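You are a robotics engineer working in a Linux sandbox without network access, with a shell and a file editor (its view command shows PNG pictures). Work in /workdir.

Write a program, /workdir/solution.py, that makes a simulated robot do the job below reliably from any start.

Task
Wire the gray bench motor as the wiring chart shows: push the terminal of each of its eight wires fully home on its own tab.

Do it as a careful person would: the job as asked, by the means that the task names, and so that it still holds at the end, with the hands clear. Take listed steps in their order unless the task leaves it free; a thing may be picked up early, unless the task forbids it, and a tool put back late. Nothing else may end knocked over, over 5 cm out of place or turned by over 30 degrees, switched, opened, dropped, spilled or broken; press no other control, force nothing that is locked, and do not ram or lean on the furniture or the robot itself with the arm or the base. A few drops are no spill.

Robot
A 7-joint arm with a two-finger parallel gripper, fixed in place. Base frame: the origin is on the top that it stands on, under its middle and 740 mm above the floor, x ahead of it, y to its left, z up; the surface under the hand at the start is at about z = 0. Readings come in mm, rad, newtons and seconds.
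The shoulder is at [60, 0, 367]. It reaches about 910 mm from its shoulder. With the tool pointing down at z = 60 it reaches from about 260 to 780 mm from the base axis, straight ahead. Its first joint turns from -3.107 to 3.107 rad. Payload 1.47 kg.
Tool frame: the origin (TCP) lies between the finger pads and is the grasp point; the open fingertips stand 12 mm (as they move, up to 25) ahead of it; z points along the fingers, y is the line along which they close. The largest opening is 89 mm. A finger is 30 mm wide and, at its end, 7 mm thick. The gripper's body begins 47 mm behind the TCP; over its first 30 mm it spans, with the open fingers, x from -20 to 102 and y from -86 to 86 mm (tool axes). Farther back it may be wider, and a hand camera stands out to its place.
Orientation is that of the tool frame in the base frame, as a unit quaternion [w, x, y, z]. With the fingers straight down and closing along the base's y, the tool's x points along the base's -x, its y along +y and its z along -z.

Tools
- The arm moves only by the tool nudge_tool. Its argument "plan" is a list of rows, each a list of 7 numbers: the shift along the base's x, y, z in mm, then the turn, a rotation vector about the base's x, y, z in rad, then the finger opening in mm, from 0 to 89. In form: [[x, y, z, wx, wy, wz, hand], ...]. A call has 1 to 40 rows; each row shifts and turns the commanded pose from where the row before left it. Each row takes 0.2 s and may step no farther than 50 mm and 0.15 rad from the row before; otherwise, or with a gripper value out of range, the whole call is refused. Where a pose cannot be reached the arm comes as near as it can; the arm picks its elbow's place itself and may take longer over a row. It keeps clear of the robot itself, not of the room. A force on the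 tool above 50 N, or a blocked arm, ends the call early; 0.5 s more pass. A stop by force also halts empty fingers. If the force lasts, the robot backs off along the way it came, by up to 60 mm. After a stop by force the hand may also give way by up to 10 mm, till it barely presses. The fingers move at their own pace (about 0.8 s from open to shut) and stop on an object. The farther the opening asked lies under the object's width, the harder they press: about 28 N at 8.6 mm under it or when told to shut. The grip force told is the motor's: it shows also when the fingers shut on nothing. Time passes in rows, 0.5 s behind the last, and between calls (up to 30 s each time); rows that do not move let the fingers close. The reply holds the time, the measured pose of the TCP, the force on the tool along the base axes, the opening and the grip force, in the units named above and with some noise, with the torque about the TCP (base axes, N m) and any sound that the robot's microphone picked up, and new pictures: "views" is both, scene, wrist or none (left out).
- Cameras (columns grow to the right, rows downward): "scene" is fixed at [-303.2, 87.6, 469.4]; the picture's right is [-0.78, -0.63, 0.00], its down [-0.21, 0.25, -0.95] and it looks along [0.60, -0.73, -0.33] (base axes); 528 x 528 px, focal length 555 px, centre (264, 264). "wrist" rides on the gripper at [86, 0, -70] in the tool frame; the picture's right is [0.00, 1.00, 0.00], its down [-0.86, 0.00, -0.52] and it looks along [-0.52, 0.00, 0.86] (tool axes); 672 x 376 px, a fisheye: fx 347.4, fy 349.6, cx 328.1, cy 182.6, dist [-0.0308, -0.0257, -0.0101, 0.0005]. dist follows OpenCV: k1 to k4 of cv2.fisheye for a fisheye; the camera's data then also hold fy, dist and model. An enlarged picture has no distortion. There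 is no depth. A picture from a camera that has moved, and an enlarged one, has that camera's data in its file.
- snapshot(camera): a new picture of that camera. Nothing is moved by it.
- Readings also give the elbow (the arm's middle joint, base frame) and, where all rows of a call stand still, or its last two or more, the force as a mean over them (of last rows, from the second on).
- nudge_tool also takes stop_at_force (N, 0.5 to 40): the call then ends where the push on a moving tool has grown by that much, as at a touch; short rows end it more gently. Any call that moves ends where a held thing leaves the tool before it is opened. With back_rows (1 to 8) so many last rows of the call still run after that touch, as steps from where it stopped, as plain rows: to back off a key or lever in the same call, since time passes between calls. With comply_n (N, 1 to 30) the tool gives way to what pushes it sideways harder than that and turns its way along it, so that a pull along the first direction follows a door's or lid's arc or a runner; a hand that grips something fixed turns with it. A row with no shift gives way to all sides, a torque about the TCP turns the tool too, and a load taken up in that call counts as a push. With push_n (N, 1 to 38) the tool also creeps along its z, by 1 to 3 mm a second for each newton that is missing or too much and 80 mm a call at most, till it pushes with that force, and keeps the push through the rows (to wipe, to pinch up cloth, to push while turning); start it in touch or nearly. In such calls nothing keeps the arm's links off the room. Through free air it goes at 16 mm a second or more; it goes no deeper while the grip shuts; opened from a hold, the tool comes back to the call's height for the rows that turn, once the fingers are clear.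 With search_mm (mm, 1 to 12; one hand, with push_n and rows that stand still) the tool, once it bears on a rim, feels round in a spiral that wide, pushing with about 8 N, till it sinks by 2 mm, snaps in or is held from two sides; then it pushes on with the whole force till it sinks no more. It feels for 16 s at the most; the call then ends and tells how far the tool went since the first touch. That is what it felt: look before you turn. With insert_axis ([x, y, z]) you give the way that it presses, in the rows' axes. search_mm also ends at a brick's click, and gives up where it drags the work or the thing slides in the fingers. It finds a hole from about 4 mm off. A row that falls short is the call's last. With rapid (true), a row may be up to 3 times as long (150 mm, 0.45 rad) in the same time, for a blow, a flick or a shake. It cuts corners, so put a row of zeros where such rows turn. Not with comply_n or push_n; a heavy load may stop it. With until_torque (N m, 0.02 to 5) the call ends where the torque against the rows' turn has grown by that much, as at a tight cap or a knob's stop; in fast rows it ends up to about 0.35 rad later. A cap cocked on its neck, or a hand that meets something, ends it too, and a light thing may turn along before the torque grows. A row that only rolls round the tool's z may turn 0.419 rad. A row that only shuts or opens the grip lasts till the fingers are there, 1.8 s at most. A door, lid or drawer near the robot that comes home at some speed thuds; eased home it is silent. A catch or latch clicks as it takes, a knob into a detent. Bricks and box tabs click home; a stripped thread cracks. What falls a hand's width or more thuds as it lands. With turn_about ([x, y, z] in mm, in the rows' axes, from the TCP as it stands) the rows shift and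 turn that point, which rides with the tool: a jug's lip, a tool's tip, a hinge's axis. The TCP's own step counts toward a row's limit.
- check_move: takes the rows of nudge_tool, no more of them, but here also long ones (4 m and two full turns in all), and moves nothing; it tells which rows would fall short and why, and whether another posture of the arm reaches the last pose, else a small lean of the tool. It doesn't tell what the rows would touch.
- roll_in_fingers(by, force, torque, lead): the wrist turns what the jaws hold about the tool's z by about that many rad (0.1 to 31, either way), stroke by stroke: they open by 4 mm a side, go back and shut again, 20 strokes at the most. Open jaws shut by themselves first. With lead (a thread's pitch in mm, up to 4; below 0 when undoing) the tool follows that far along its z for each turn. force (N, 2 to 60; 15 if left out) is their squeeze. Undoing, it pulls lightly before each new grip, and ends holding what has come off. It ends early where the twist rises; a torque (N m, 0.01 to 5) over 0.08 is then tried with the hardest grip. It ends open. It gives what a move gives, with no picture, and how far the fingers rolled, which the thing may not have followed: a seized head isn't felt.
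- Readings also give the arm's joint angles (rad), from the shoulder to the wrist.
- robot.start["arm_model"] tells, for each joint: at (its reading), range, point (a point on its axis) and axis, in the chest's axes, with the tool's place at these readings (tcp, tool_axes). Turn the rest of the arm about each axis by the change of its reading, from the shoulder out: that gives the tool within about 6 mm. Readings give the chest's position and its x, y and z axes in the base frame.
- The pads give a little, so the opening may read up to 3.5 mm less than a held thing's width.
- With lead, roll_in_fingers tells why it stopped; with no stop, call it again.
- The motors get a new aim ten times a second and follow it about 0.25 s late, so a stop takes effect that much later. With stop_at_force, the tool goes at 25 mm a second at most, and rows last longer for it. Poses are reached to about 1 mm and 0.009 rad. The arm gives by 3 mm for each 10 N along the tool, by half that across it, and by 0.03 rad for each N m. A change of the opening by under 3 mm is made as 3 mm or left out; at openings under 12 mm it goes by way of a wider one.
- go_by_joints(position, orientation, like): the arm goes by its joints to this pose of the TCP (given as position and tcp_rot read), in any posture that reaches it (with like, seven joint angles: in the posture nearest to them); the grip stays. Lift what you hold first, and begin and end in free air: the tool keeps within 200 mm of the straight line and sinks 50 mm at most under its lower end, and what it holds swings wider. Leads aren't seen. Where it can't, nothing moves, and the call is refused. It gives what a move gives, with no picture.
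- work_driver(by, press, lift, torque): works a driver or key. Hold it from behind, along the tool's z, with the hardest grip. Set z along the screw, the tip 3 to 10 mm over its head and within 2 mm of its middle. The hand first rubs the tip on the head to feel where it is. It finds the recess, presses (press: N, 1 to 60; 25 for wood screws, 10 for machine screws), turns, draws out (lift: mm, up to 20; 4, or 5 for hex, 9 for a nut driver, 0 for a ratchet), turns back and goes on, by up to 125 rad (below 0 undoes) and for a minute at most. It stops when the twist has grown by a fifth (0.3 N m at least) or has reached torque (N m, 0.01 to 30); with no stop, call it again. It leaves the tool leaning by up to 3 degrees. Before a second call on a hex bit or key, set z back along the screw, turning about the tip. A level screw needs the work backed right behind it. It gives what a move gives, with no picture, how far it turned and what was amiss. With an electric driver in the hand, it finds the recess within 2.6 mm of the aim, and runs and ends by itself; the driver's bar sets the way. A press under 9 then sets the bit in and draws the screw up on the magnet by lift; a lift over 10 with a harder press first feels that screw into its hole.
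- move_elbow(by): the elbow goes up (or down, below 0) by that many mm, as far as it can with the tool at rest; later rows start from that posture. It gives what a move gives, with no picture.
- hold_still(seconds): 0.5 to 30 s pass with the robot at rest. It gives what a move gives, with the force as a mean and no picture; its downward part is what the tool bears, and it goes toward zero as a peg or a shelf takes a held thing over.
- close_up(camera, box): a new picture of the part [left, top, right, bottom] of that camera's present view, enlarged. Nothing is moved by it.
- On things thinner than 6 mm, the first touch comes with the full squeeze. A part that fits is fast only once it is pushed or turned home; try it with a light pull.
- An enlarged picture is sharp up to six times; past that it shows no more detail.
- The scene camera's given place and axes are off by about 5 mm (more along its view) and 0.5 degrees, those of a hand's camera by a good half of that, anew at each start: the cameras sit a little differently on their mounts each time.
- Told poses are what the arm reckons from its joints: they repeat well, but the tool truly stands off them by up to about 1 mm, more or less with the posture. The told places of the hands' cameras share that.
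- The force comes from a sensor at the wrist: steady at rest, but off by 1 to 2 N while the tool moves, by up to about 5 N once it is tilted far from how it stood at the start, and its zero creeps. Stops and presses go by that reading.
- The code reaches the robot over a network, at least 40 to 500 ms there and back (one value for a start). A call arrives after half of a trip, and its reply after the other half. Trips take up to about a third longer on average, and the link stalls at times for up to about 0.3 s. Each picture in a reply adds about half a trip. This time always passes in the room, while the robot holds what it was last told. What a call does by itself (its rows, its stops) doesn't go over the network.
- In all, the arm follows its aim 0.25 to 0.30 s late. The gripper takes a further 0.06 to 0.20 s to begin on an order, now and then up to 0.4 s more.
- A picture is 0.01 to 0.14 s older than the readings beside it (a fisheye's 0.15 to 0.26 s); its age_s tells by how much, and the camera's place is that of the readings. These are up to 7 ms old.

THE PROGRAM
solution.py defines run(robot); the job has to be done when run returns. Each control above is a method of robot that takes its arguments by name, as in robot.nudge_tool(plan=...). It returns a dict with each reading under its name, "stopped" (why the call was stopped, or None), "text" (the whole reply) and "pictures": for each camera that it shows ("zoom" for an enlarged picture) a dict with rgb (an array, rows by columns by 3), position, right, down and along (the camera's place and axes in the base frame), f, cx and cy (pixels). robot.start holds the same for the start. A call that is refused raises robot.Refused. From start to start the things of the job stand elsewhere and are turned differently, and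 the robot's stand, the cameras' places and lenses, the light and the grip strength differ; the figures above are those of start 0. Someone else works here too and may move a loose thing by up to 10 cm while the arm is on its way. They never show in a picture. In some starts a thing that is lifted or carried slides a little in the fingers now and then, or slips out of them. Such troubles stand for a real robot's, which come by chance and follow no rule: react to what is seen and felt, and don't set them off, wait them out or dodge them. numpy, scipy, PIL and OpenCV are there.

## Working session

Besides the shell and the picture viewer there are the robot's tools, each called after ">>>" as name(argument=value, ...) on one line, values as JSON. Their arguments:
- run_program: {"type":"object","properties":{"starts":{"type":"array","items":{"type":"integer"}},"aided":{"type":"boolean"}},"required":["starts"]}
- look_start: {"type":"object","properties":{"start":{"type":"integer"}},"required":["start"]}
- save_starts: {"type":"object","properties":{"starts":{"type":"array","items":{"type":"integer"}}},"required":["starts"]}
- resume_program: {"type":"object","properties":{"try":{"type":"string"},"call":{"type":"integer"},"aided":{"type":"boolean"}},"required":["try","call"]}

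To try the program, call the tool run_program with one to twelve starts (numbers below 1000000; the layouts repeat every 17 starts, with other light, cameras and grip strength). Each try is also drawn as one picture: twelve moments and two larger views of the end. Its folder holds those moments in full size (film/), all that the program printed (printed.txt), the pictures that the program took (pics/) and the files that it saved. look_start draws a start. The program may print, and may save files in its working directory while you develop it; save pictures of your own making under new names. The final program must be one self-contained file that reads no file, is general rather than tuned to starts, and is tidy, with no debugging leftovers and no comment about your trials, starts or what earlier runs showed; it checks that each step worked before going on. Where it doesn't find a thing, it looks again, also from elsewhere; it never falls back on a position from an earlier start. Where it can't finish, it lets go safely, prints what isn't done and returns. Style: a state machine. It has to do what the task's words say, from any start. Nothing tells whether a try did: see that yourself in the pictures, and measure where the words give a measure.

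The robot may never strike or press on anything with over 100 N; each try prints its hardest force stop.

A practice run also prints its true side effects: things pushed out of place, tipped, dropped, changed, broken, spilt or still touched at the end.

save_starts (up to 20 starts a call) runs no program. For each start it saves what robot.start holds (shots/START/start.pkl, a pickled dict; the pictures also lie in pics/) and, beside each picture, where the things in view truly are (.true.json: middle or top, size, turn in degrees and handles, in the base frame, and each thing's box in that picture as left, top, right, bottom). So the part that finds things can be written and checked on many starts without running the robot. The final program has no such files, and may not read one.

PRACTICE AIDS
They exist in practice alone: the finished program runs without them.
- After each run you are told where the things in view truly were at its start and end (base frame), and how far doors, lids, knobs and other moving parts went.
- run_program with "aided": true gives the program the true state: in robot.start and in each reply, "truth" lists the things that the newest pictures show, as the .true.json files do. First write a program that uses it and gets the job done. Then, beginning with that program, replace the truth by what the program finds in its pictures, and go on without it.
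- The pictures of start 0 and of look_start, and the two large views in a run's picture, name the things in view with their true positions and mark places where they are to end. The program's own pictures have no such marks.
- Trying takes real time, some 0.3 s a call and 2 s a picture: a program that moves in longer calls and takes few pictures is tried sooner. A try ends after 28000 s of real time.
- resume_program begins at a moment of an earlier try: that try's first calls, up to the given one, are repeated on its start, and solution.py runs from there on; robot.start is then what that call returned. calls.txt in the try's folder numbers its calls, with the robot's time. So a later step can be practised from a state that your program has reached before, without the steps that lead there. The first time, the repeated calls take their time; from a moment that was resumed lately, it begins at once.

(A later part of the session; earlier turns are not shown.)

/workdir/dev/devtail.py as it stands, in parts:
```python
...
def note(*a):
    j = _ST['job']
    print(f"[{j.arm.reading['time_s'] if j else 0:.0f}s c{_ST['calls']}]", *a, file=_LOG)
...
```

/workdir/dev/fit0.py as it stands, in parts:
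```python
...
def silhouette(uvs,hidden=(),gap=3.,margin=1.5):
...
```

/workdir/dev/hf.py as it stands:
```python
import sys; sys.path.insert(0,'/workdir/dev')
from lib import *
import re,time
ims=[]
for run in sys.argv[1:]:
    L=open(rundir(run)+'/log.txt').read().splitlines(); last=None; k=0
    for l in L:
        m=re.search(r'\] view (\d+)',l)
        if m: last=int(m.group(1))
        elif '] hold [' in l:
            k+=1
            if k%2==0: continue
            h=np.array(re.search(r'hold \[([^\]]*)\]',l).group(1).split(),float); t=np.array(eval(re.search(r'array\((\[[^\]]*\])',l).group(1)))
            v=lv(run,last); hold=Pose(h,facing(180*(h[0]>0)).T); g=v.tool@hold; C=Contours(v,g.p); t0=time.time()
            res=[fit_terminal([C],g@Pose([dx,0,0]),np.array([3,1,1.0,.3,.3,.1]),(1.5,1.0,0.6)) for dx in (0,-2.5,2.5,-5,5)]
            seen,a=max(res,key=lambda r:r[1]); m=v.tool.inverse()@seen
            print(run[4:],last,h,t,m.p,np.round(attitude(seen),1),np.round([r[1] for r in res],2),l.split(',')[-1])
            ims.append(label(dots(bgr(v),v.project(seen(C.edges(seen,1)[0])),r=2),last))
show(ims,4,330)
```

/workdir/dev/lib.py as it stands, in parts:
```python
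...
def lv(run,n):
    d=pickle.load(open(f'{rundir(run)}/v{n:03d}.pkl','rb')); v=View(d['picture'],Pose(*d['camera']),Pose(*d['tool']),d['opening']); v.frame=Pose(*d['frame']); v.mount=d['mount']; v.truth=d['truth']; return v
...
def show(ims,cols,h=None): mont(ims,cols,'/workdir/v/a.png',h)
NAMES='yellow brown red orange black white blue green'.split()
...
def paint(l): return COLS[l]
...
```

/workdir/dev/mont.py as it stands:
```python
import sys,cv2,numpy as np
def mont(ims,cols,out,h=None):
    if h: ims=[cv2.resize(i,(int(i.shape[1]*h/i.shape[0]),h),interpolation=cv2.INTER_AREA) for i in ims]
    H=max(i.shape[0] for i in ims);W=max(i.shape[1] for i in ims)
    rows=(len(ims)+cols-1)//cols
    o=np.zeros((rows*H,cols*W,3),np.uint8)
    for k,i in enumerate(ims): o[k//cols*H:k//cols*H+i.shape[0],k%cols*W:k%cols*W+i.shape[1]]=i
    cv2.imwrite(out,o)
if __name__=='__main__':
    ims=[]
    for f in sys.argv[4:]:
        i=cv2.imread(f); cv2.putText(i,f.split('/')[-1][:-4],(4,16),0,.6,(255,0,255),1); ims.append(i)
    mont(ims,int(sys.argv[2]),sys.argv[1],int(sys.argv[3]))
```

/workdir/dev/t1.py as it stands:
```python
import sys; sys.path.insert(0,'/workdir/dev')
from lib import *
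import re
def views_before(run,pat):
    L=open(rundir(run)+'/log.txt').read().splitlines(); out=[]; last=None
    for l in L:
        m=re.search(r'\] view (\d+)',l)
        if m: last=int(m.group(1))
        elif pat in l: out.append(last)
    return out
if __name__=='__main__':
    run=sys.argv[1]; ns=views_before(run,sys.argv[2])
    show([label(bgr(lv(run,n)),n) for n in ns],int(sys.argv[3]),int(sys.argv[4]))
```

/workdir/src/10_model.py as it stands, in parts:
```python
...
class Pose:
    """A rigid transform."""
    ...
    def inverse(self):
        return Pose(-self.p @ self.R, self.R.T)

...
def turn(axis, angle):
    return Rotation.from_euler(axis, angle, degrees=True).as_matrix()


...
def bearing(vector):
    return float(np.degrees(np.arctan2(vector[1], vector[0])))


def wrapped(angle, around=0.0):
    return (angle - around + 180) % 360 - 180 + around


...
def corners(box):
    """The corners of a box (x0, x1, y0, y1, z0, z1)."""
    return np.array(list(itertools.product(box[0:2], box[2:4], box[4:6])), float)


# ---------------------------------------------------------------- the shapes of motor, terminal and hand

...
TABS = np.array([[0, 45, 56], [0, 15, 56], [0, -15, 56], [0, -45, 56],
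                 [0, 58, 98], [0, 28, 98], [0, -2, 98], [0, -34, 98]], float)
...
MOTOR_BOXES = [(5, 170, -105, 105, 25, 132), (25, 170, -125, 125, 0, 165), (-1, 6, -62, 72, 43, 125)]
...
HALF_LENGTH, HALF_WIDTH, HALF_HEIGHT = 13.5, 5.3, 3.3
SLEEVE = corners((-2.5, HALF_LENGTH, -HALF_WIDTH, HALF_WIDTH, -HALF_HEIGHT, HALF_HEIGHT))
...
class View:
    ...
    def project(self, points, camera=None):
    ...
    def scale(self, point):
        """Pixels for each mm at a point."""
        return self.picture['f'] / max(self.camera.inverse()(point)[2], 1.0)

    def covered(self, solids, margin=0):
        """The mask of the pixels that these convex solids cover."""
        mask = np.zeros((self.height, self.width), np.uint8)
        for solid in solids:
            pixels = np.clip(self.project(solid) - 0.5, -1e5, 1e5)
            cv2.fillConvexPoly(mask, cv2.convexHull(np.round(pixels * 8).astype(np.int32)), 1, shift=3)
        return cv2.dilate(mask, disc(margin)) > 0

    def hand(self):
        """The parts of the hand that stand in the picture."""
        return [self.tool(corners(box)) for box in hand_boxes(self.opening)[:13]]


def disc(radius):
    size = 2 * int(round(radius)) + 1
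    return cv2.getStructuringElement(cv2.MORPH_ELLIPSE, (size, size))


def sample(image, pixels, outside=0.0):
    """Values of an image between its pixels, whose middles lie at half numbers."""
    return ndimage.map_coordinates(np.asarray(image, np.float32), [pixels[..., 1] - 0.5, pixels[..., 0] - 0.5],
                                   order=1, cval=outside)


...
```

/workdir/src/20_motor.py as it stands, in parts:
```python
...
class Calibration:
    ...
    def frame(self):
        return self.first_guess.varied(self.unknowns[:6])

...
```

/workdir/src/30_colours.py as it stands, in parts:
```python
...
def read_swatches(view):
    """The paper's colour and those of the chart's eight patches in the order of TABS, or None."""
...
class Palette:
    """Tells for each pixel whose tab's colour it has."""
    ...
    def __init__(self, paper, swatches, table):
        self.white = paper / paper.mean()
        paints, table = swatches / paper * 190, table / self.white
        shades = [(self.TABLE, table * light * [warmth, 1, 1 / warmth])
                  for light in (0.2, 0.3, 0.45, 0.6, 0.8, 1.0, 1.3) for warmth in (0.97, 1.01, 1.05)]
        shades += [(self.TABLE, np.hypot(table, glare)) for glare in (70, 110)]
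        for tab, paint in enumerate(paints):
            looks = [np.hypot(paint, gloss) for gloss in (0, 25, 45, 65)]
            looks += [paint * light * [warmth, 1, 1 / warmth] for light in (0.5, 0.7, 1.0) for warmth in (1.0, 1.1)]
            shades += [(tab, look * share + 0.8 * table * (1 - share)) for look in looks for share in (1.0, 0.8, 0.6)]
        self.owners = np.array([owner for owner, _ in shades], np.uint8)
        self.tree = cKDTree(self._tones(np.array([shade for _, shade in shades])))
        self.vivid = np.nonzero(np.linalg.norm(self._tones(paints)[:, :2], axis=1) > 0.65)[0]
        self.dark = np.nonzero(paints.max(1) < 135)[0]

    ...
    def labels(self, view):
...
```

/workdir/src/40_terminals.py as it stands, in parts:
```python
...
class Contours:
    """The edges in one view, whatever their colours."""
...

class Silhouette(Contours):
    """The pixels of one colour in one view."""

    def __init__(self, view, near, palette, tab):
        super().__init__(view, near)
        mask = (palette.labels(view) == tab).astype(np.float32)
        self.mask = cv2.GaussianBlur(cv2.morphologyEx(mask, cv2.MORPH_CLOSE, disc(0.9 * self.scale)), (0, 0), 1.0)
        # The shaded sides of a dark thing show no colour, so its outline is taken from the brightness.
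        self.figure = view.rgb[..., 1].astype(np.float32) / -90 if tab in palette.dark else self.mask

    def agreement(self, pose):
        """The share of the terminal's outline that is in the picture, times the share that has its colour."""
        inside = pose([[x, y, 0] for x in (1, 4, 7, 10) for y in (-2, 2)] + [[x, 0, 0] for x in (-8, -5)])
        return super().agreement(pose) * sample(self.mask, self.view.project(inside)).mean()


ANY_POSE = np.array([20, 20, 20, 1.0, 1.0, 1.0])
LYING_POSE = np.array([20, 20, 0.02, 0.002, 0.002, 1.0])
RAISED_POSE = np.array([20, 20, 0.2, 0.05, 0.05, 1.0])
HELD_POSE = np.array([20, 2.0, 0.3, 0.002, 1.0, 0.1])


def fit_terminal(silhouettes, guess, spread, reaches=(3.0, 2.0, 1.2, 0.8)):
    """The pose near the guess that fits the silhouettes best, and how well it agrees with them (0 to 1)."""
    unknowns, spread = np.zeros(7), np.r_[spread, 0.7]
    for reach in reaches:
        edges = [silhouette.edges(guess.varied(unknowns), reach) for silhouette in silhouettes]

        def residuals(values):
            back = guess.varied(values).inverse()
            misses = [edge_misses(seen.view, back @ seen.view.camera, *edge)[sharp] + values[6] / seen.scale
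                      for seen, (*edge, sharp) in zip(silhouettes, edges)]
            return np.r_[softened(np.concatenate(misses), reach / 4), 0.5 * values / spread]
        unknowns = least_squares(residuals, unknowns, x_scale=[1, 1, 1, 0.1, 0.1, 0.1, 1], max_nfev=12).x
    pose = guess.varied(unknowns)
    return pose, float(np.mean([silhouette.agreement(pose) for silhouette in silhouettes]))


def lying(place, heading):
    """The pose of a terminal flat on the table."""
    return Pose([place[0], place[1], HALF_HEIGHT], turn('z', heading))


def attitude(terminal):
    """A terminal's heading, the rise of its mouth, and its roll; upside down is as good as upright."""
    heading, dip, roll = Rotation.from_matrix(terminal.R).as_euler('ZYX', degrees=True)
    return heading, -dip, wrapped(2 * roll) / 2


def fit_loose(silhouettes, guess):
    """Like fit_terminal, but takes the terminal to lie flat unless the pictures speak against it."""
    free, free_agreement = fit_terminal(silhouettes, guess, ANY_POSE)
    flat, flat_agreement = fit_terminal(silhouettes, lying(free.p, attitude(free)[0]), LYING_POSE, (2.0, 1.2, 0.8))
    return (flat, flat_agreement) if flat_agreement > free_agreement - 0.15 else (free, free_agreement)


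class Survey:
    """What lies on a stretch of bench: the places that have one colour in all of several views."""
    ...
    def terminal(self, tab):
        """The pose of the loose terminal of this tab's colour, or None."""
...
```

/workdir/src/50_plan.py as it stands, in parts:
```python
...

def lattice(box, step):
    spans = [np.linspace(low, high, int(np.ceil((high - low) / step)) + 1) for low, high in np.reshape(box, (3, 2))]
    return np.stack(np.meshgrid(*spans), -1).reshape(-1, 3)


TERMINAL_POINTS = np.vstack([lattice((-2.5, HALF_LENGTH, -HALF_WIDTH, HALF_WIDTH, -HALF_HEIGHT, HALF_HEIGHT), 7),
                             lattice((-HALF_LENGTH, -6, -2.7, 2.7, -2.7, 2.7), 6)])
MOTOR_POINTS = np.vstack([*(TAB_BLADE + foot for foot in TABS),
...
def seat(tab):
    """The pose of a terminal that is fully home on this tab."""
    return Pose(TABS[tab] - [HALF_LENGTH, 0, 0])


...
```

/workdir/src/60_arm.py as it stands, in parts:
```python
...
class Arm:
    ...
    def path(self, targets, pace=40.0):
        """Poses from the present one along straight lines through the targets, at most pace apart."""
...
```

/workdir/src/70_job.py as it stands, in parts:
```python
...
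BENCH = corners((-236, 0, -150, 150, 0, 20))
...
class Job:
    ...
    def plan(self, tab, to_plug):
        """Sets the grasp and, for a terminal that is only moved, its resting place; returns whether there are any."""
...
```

```bash
cd /workdir && cat > dev/sv2.py <<'E'
import sys; sys.path.insert(0,'/workdir/dev')
from lib import *
from t1 import views_before
from multiprocessing import Pool
def palette_of(run):
    n=views_before(run,'== survey')[0]; m=views_before(run,'== read_chart')[0]
    return Palette(*read_swatches(lv(run,n)),np.median(lv(run,m).rgb.reshape(-1,3),axis=0))
def truth_of(v,tab):
    t=[t for t in v.truth if t['name']==NAMES[tab]+' spade terminal']
    return (v.frame.inverse()(t[0]['centre']),t[0]) if t else (None,None)
def one(a):
    run,n=a; V=[lv(run,k) for k in range(n-2,n+1)]; S=Survey(V,palette_of(run),BENCH); out=[]; ag=[]
    for tab in range(8):
        p,t=truth_of(V[-1],tab)
        if p is None: continue
        seated=np.linalg.norm(p-seat(tab).p)<3
        g=S.terminal(tab)
        if seated:
            if g and np.linalg.norm(g.p-p)>6: out.append(f'{run[4:]} v{n} {tab} GHOST {g.p.round()} {np.round(attitude(g))} {S.agreement:.2f}')
        elif not g: out.append(f'{run[4:]} v{n} {tab} MISSED {p.round()} t{t["tilt"]}')
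        elif np.linalg.norm(g.p-p)>3.5 or abs(attitude(g)[2])>15 and t['foot_top_z'][1]<8: out.append(f'{run[4:]} v{n} {tab} OFF {p.round()} {g.p.round()} {np.round(attitude(g))} {S.agreement:.2f}')
        else: ag.append(S.agreement)
    return out,ag
if __name__=='__main__':
    step=int(sys.argv[1]); jobs=[(r,n) for r in sys.argv[2:] for n in views_before(r,'loose {')[::step]]
    A=[]
    for o,ag in Pool(2).imap(one,jobs):
        A+=ag
        for l in o: print(l)
    print(len(A),np.percentile(A,[0,2,10,50,90]))
E
time OMP_NUM_THREADS=1 python dev/sv2.py 1 016_start0 016_start4 016_start6 016_start10 016_start15
```

```text
start0 v20 3 MISSED [-82. -40.   3.] t90
start0 v26 3 MISSED [-82. -40.   3.] t90
start0 v32 3 MISSED [-82. -40.   3.] t90
start0 v32 4 OFF [-88.  75.   3.] [-87.  74.   4.] [ 74. -20. -81.] 0.66
start6 v14 1 OFF [-80. -46.   3.] [-81. -65.   4.] [-97.   4. -75.] 0.61
start6 v60 6 OFF [-128.  -32.    3.] [-126.  -31.    1.] [ 93.   3. -72.] 0.60
start6 v66 3 GHOST [-37. -87.  18.] [-135.  -44.  -45.] 0.50
start6 v66 6 OFF [-128.  -32.    3.] [-131.  -31.    5.] [ 92.   0. -89.] 0.64
start6 v72 6 OFF [-128.  -32.    3.] [-131.  -32.    5.] [ 93.   0. -82.] 0.65
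start6 v84 3 GHOST [-34. -86.  18.] [-133.  -46.  -46.] 0.47
start15 v80 2 MISSED [-70.  -3.   6.] t94
start15 v84 3 OFF [-80. -27.   3.] [-79. -25.   4.] [ 92.   1. -58.] 0.81
start15 v90 1 MISSED [  84. -179.    3.] t90
start15 v94 1 MISSED [  79. -178.    3.] t90
start15 v98 1 MISSED [  71. -178.    3.] t91
start15 v104 1 MISSED [  33. -156.    3.] t90
310 [0.46 0.49 0.71 0.91 0.97]
real	2m58.440s
user	5m42.583s
sys	0m7.237s
```

```bash
cd /workdir && cat > dev/crop.py <<'E'
import sys; sys.path.insert(0,'/workdir/dev')
from sv2 import *
def crops(run,n,tab,r=34,ks=None):
    pal=palette_of(run); p,t=truth_of(lv(run,n),tab); ims=[]
    for k in ks or range(n-2,n+1):
        v=lv(run,k); c=v.project(p).astype(int); R=int(r*v.scale(p)); 
        for im in (bgr(v),paint(pal.labels(v))):
            im=np.pad(im,((R,R),(R,R),(0,0)))[max(c[1],0):c[1]+2*R,max(c[0],0):c[0]+2*R]; ims.append(cv2.resize(im[::-1,::-1],(260,260),interpolation=cv2.INTER_NEAREST) if im.size else np.zeros((260,260,3),np.uint8))
    return ims
if __name__=='__main__':
    ims=[]
    for a in sys.argv[1:]:
        r,n,t=a.split(':'); ims+=crops(r,int(n),int(t))
    show(ims,6,260)
E
python dev/crop.py 016_start6:14:1 016_start0:32:4 016_start6:66:6 016_start0:20:3
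```

```text
(no output)
```

View /workdir/v/a.png

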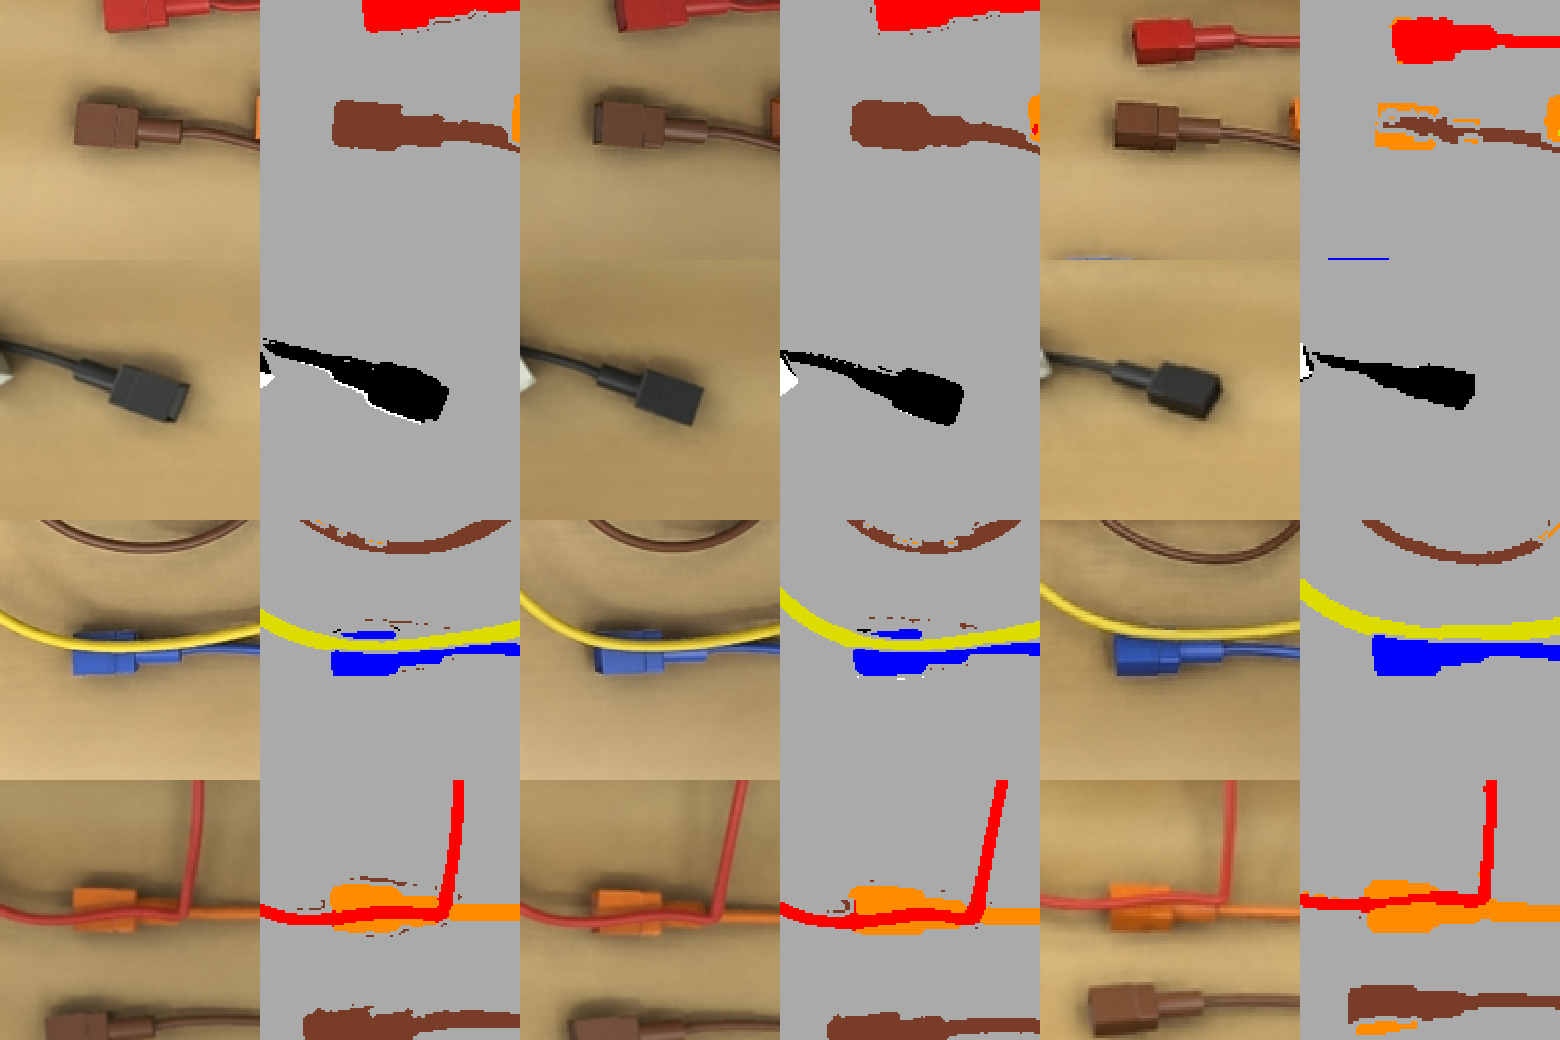

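```bash
cd /workdir && cat > dev/colstat.py <<'E'
import sys; sys.path.insert(0,'/workdir/dev')
from sv2 import *
for run in sys.argv[1:]:
    n=views_before(run,'== survey')[0]; paper,sw=read_swatches(lv(run,n)); pal=palette_of(run)
    ns=views_before(run,'loose {')[0]; 
    for tab in (1,3,2):
        row=[]
        for k in range(ns-2,ns+1):
            v=lv(run,k); p,t=truth_of(v,tab); T=lying(p,wrapped(2*(t['yaw']+90-bearing(v.frame.R[:,0])),180)/2)
            m=cv2.erode(v.covered([T(SLEEVE)]).astype(np.uint8),disc(3))>0
            if not m.any(): continue
            row.append(f"{(np.median(v.rgb[m],axis=0)/pal.white).astype(int)} {np.mean(pal.labels(v)[m]==tab):.2f}")
        print(run[4:],NAMES[tab][:3],(sw[tab]/paper*190).astype(int),'|',' '.join(row))
E
python dev/colstat.py 016_start0 016_start4 016_start6 016_start10 016_start15
```

```text
start0 bro [112  75  61] | [101  67  53] 1.00 [114  79  65] 1.00 [112  71  50] 0.63
start0 ora [238 122  48] | [200 104  37] 1.00 [221 117  45] 1.00 [227 119  28] 0.95
start0 red [196  63  60] | [152  43  39] 1.00 [168  50  44] 1.00 [169  41  32] 1.00
start4 bro [109  72  61] | [101  67  54] 1.00 [104  69  54] 1.00 [101  63  46] 0.74
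start4 ora [232 119  49] | [212 112  43] 1.00 [218 115  44] 1.00 [216 112  29] 0.96
start4 red [190  60  59] | [143  37  33] 1.00 [148  40  35] 1.00 [132  29  23] 1.00
start6 bro [117  79  66] | [117  77  60] 1.00 [99 66 50] 1.00 [108  66  44] 0.35
start6 ora [219 113  48] | [233 122  46] 1.00 [199 103  36] 0.98 [226 115  31] 0.77
start6 red [191  64  62] | [190  56  50] 1.00 [162  45  40] 1.00 [179  39  31] 1.00
start10 bro [124  85  71] | [146  98  78] 0.99 [142  99  81] 1.00 [149  93  65] 0.67
start10 ora [219 116  48] | [253 152  70] 1.00 [251 146  70] 1.00 [252 158  67] 1.00
start10 red [194  67  64] | [225  69  61] 1.00 [215  65  57] 1.00 [230  54  42] 1.00
start15 bro [119  81  67] | [107  71  56] 1.00 [117  81  67] 1.00 [120  75  53] 0.58
start15 ora [226 116  47] | [214 111  41] 1.00 [227 118  43] 1.00 [244 127  31] 0.92
start15 red [194  64  61] | [137  38  33] 1.00 [149  39  33] 1.00 [149  32  23] 1.00
```

```bash
cd /workdir && sed -i 's/if k%2==0: continue/if k%2==1: continue/' dev/hf.py && python dev/hf.py 016_start6 016_start0 016_start15
```

```text
start6 29 [-11.91   0.    24.02] [-12.89   0.64  23.15] [-12.86   0.04  24.1 ] [ 0.4  3.  -0.2] [0.81 0.62 0.71 0.27 0.73]  92)
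start6 51 [-11.81   0.    25.92] [-17.1    0.91  25.4 ] [-17.25   0.23  26.11] [2.4 2.4 0.6] [0.43 0.46 0.64 0.64 0.86]  91)
start6 63 [-12.45   0.    23.68] [-12.3    0.43  23.95] [-12.29  -0.04  23.88] [-0.1  1.7 -0.5] [0.74 0.61 0.64 0.61 0.58]  91)
start6 69 [-12.57   0.    25.38] [-13.15   0.27  25.33] [-13.71  -0.52  25.34] [-0.5  2.   3.6] [0.74 0.54 0.74 0.42 0.61]  90)
start6 75 [11.52  0.   22.91] [11.7   0.01 22.1 ] [12.83 -0.46 22.72] [-0.6 -0.  -0.1] [0.96 0.6  0.98 0.55 0.57]  93)
start6 81 [11.67  0.   23.37] [10.81 -0.19 21.64] [11.4  -0.21 23.18] [-1.8 -1.6 -0.3] [0.98 0.96 0.64 0.55 0.63]  92)
start6 87 [11.39  0.   23.73] [10.9  -0.62 23.7 ] [12.25 -0.51 23.78] [ 0.1 -1.3 -0.2] [0.98 0.61 0.98 0.4  0.65]  92)
start6 93 [-11.79   0.    26.5 ] [15.75  0.28 25.97] [-6.64 -0.11 26.55] [ 0.6 -8.6  0.3] [0.55 0.6  0.43 0.61 0.32]  89)
start0 35 [-11.9    0.    22.56] [-10.43  -1.16  20.44] [-12.89  -0.23  22.38] [ 0.3 -3.6  1.4] [0.9  0.48 0.78 0.49 0.73]  84)
start15 71 [-12.28   0.    22.56] [-10.3   -0.71  22.1 ] [-11.94  -0.07  22.74] [ 0.3  0.9 -0.4] [0.81 0.81 0.73 0.41 0.67]  91)
start15 77 [-11.88   0.    22.89] [-9.65 -1.3  22.52] [-11.16  -0.18  23.19] [-0.   1.2  0.1] [0.97 0.97 0.72 0.35 0.64]  91)
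start15 101 [-11.73   0.    24.16] [-13.15  -0.72  23.57] [-15.53  -0.03  24.45] [-4.2  1.   2.9] [0.47 0.54 0.88 0.61 0.91]  89)
```

```bash
cd /workdir && python - <<'E'
s=open('src/30_colours.py').read()
s=s.replace('''            looks += [paint * light * [warmth, 1, 1 / warmth] for light in (0.5, 0.7, 1.0) for warmth in (1.0, 1.1)]
''','''            looks += [paint * light * [warmth, 1, 1 / warmth] for light in (0.5, 0.7, 1.0) for warmth in (1.0, 1.1)]
            looks += [np.sqrt(np.maximum(paint ** 2 - 45 ** 2, 0.3 * paint ** 2)) * light for light in (0.75, 1.0, 1.25)]
''')
open('src/30_colours.py','w').write(s)

s=open('src/40_terminals.py').read()
a=s.index("class Silhouette(Contours):"); b=s.index("def fit_terminal(")
s=s[:a]+'''class Silhouette(Contours):
    """The pixels of one colour in one view."""

    def __init__(self, view, near, palette, tab):
        super().__init__(view, near)
        own, foreign = palette.masks(view, tab, self.scale)
        self.mask = cv2.GaussianBlur(own.astype(np.float32), (0, 0), 1.0)
        self.foreign = cv2.morphologyEx(foreign, cv2.MORPH_OPEN, disc(0.7 * self.scale))
        # The shaded sides of a dark thing show no colour, so its outline is taken from the brightness.
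        self.figure = view.rgb[..., 1].astype(np.float32) / -90 if tab in palette.dark else self.mask

    def edges(self, pose, reach):
        """The outline as far as no other wire hides it."""
        edges = super().edges(pose, reach)
        shown = sample(self.foreign, self.view.project(pose(edges[0]))) < 0.5
        return [part[shown] for part in edges]

    def agreement(self, pose):
        """The share of the terminal's outline that is in the picture, times the share that has its colour."""
        inside = pose([[x, y, 0] for x in (1, 4, 7, 10) for y in (-2, 2)] + [[x, 0, 0] for x in (-8, -5)])
        colour = sample(np.maximum(self.mask, 0.6 * self.foreign), self.view.project(inside))
        return super().agreement(pose) * colour.mean()


# How far a fit may go from its guess: shifts, then turns (rad), along the terminal's own axes.
ANY_POSE = np.array([20, 20, 20, 1.0, 1.0, 1.0])
LYING_POSE = np.array([20, 20, 0.02, 0.002, 0.002, 1.0])
RAISED_POSE = np.array([20, 20, 0.05, 0.02, 0.05, 1.0])
HELD_POSE = np.array([3, 1.0, 1.0, 0.3, 0.3, 0.1])


'''+s[b:]
a=s.index("def fit_loose(")
s=s[:a]+'''def is_flat(terminal):
    """Whether a fitted pose differs from lying flat by no more than the fit's noise."""
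    _, rise, roll = attitude(terminal)
    return abs(rise) < 4.5 and abs(roll) < 12 and terminal.p[2] < HALF_HEIGHT + 2.6


class Survey:
    """What lies on a stretch of bench: the places that have one colour in all of several views."""

    STEP = 2.0
    # Points that a terminal with the start of its wire covers, and points beside it that stay free.
    COVERED = [[x, y, 0] for x in (0, 5, 11) for y in (-3.5, 3.5)] + [[x, 0, 0] for x in range(-21, -2, 3)]
    FREE = [[x, y, 0] for x in (-12, -8) for y in (-6.5, 6.5)] + [[x, y, 0] for x in (18, 21) for y in (-3, 0, 3)]

    def __init__(self, views, palette, region):
        self.views, self.palette = views, palette
        spans = [np.arange(low, high, self.STEP) for low, high in zip(region[0], [*region[-1][:2], 106])]
        self.grid = np.stack(np.meshgrid(*spans, indexing='ij'), -1) + self.STEP / 2
        colours, sightings = np.full(self.grid.shape[:3], 255, np.uint8), 0
        for view in views:
            masks = [palette.masks(view, tab, view.scale(region.mean(0)))[0] for tab in range(len(TABS))]
            bits = sum(cv2.dilate(mask, disc(1)) << tab for tab, mask in enumerate(masks))
            bits[view.covered(view.hand() + [corners(box) for box in MOTOR_BOXES], 6)] = 255
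            pixels = np.clip(view.project(self.grid) + 1, 0, [view.width + 1, view.height + 1]).astype(int)
            bits = np.pad(bits, 1, constant_values=255)[pixels[..., 1], pixels[..., 0]]
            colours, sightings = colours & bits, sightings + (bits != 255)
        self.filled = [((colours >> tab) & 1 == 1) & (sightings >= 2) for tab in range(len(TABS))]
        self.points = [self.grid[filled] for filled in self.filled]

    def narrow(self, view):
        """Drops the places that a further view shows to be empty."""
        shown = (self.palette.labels(view) != Palette.TABLE) | view.covered(view.hand(), 6)
        self.points = [points[sample(shown, view.project(points), 1.0) > 0] for points in self.points]

    def terminal(self, tab):
        """The pose of the loose terminal of this tab's colour, or None, and how well the pictures agree with it."""
        bulk = ndimage.uniform_filter(self.filled[tab].astype(np.float32), (5, 5, 3))
        best, best_agreement = None, 0.45
        for _ in range(4):
            if bulk.max() < 0.5:
                break
            thickest = self.grid[np.unravel_index(bulk.argmax(), bulk.shape)]
            lump = np.linalg.norm(self.grid - thickest, axis=-1) < 12
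            sleeve = self.grid[lump & (bulk > 0.85 * bulk.max())].mean(0)
            bulk[lump] = 0
            silhouettes = [Silhouette(view, sleeve, self.palette, tab) for view in self.views]
            for guess, spread, handicap in self._guesses(silhouettes, sleeve):
                pose, agreement = fit_terminal(silhouettes, guess, spread)
                if agreement - handicap > best_agreement:
                    best, best_agreement = pose, agreement - handicap
                if best_agreement > 0.78:
                    return best, best_agreement
        return best, best_agreement

    def _guesses(self, silhouettes, sleeve):
        """Rough poses of a terminal whose sleeve is about here, each with the freedom and handicap of its fit."""
        def likeliest(places, pitches):
            turns = [turn('z', heading) @ turn('y', pitch) for heading in range(0, 360, 10) for pitch in pitches]
            poses = [Pose(place, R) @ Pose([-5, 0, 0]) for place in places for R in turns]
            points = np.array([pose(self.COVERED + self.FREE) for pose in poses])
            shown = sum(sample(silhouette.mask, silhouette.view.project(points)) for silhouette in silhouettes)
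            return poses[int(np.argmax(shown @ np.r_[np.ones(len(self.COVERED)), -np.ones(len(self.FREE))]))]

        if sleeve[2] < 10:
            yield likeliest(lattice((-6, 6, -6, 6, 0, 0), 3) + [*sleeve[:2], HALF_HEIGHT], [0]), LYING_POSE, 0.0
        raised = likeliest(lattice((-3, 3, -3, 3, 0, 0), 3) + sleeve, [0, -25, 25, 50, 75])
        for roll in (0, 60, -60):
            yield raised @ Pose(R=turn('x', roll)), ANY_POSE, 0.1

    def refine(self, tab, terminal, view):
        """A terminal's pose from a further, closer view, or None if it is no longer there."""
        silhouettes = [Silhouette(seen, terminal.p, self.palette, tab) for seen in (*self.views, view)]
        free, free_agreement = fit_terminal(silhouettes, terminal, ANY_POSE)
        flat, flat_agreement = fit_terminal(silhouettes, lying(free.p, attitude(free)[0]), LYING_POSE)
        if is_flat(free) or flat_agreement > free_agreement:
            pose, agreement = fit_terminal(silhouettes[-1:], flat, LYING_POSE)
        else:
            pose, agreement = fit_terminal(silhouettes[-1:], free, RAISED_POSE)
        note('close look', pose.p, np.round(attitude(pose), 1), pose.p - terminal.p, round(agreement, 2), 'free', free.p[2].round(1), np.round(attitude(free))[1:], round(free_agreement, 2), round(flat_agreement, 2))  #DEV
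        return pose if agreement > 0.4 else None


def measure_hold(view, hold):
    """How a terminal that should be at this pose in the tool frame really sits there, or None if it is not seen."""
    guess = view.tool @ hold
    contours = [Contours(view, guess.p)]
    fits = [fit_terminal(contours, guess @ Pose([slid, 0, 0], turn('y', pitch)), HELD_POSE, (1.5, 1.0, 0.6))
            for slid in (0, -2.5, 2.5, -5, 5) for pitch in (0, -15, 15)]
    pose, agreement = max(fits, key=lambda fit: fit[1] - 0.02 * np.linalg.norm(fit[0].p - guess.p))
    note('agreement', round(agreement, 2), np.round(attitude(pose), 1), np.round(attitude(guess), 1))  #DEV
    return view.tool.inverse() @ pose if agreement > 0.55 else None
'''
open('src/40_terminals.py','w').write(s)

s=open('src/10_model.py').read()
s=s.replace('''# ---------------------------------------------------------------- the shapes of motor''','''def lattice(box, step):
    """Points that fill a box, at most one step apart."""
    spans = [np.linspace(low, high, int(np.ceil((high - low) / step)) + 1) for low, high in np.reshape(box, (3, 2))]
    return np.stack(np.meshgrid(*spans), -1).reshape(-1, 3)


# ---------------------------------------------------------------- the shapes of motor''')
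open('src/10_model.py','w').write(s)

s=open('src/30_colours.py').read()
s=s.rstrip('\n')+'''

    def masks(self, view, tab, scale):
        """The pixels of a tab's colour, made whole where another wire runs across, and those of the other colours."""
        labels = self.labels(view)
        own, foreign = (labels == tab).astype(np.uint8), ((labels != tab) & (labels != self.TABLE)).astype(np.uint8)
        own |= foreign & cv2.morphologyEx(own, cv2.MORPH_CLOSE, disc(2.5 * scale))
        own = cv2.morphologyEx(own, cv2.MORPH_CLOSE, disc(0.9 * scale))
        return own, foreign & ~own


'''
open('src/30_colours.py','w').write(s)
s=open('src/40_terminals.py').read(); open('src/40_terminals.py','w').write(s+'\n\n')
s=open('dev/sv2.py').read().replace("g=S.terminal(tab)","g,S.agreement=S.terminal(tab)"); open('dev/sv2.py','w').write(s)
E
time OMP_NUM_THREADS=1 python dev/sv2.py 1 016_start0 016_start4 016_start6 016_start10 016_start15
```

```text
start0 v14 5 OFF [-49.  51.   3.] [-49.  52.   5.] [-96.   1.  51.] 0.75
start0 v20 1 OFF [-114.  -33.    3.] [-113.  -33.    3.] [90. -8. 30.] 0.70
start0 v20 4 OFF [-101.   47.    3.] [-101.   47.    5.] [-86.  -3.  56.] 0.70
start0 v20 5 OFF [-49.  51.   3.] [-50.  52.   5.] [-93.  -2.  57.] 0.78
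start0 v20 6 OFF [-136.  -92.    3.] [-136.  -91.    6.] [98.  1. 23.] 0.77
start0 v26 6 OFF [-136.  -92.    3.] [-137.  -90.    6.] [97.  0. 23.] 0.71
start0 v32 4 OFF [-88.  75.   3.] [-87.  75.   3.] [-109.    1.   51.] 0.69
start0 v32 6 OFF [-136.  -92.    3.] [-136.  -91.    5.] [99.  4. 24.] 0.72
start6 v36 1 OFF [-94. -34.   3.] [-93. -34.   3.] [85. -3. 17.] 0.74
start6 v40 1 OFF [-94. -34.   3.] [-93. -34.   3.] [85. -0. 25.] 0.77
start15 v32 1 OFF [-111.  -40.    3.] [-110.  -38.    4.] [90.  0. 28.] 0.84
start15 v56 1 OFF [-111.  -40.    3.] [-110.  -38.    5.] [89.  3. 36.] 0.80
start15 v84 3 OFF [-80. -27.   3.] [-79. -25.   4.] [ 92.   3. -58.] 0.74
start15 v90 1 MISSED [  84. -179.    3.] t90
start15 v94 1 MISSED [  79. -178.    3.] t90
start15 v98 1 MISSED [  71. -178.    3.] t91
start15 v104 1 MISSED [  33. -156.    3.] t90
307 [0.57 0.69 0.78 0.9  0.97]
real	2m7.752s
user	4m1.524s
sys	0m8.037s
```

```bash
cd /workdir && python - <<'E'
import sys; sys.path.insert(0,'/workdir/dev')
from sv2 import *
ims=[]
for run,n in (('016_start6',32),('016_start6',72),('016_start15',80)):
    S=Survey([lv(run,k) for k in range(n-2,n+1)],palette_of(run),BENCH); P=S.points[0]
    c=np.array([-40,-35]); a=np.degrees(np.arctan2(P[:,1]-c[1],-(P[:,0]-c[0])))
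    print([tuple(np.median(P[abs(a-k)<6],axis=0).round().astype(int).tolist()) for k in range(90,-100,-22) if (abs(a-k)<6).any()])
    ims.append(plan(S)[::-1,::-1].copy())
show(ims,3,520)
E
```

```text
[(-39, 43, 55), (-67, 33, 43), (-87, 15, 27), (-105, -5, 13), (-115, -33, 5), (-113, -63, 3), (-107, -95, 5), (-83, -127, 5), (-45, -133, 5)]
[(-41, 43, 55), (-69, 37, 43), (-95, 21, 27), (-117, -1, 15), (-125, -33, 9), (-121, -65, 5), (-111, -97, 3), (-83, -123, 5), (-46, -123, 9)]
[(-41, 45, 53), (-65, 27, 39), (-81, 9, 25), (-93, -7, 13), (-103, -35, 5), (-107, -59, 3), (-101, -91, 3), (-83, -127, 3), (-47, -139, 3)]
```

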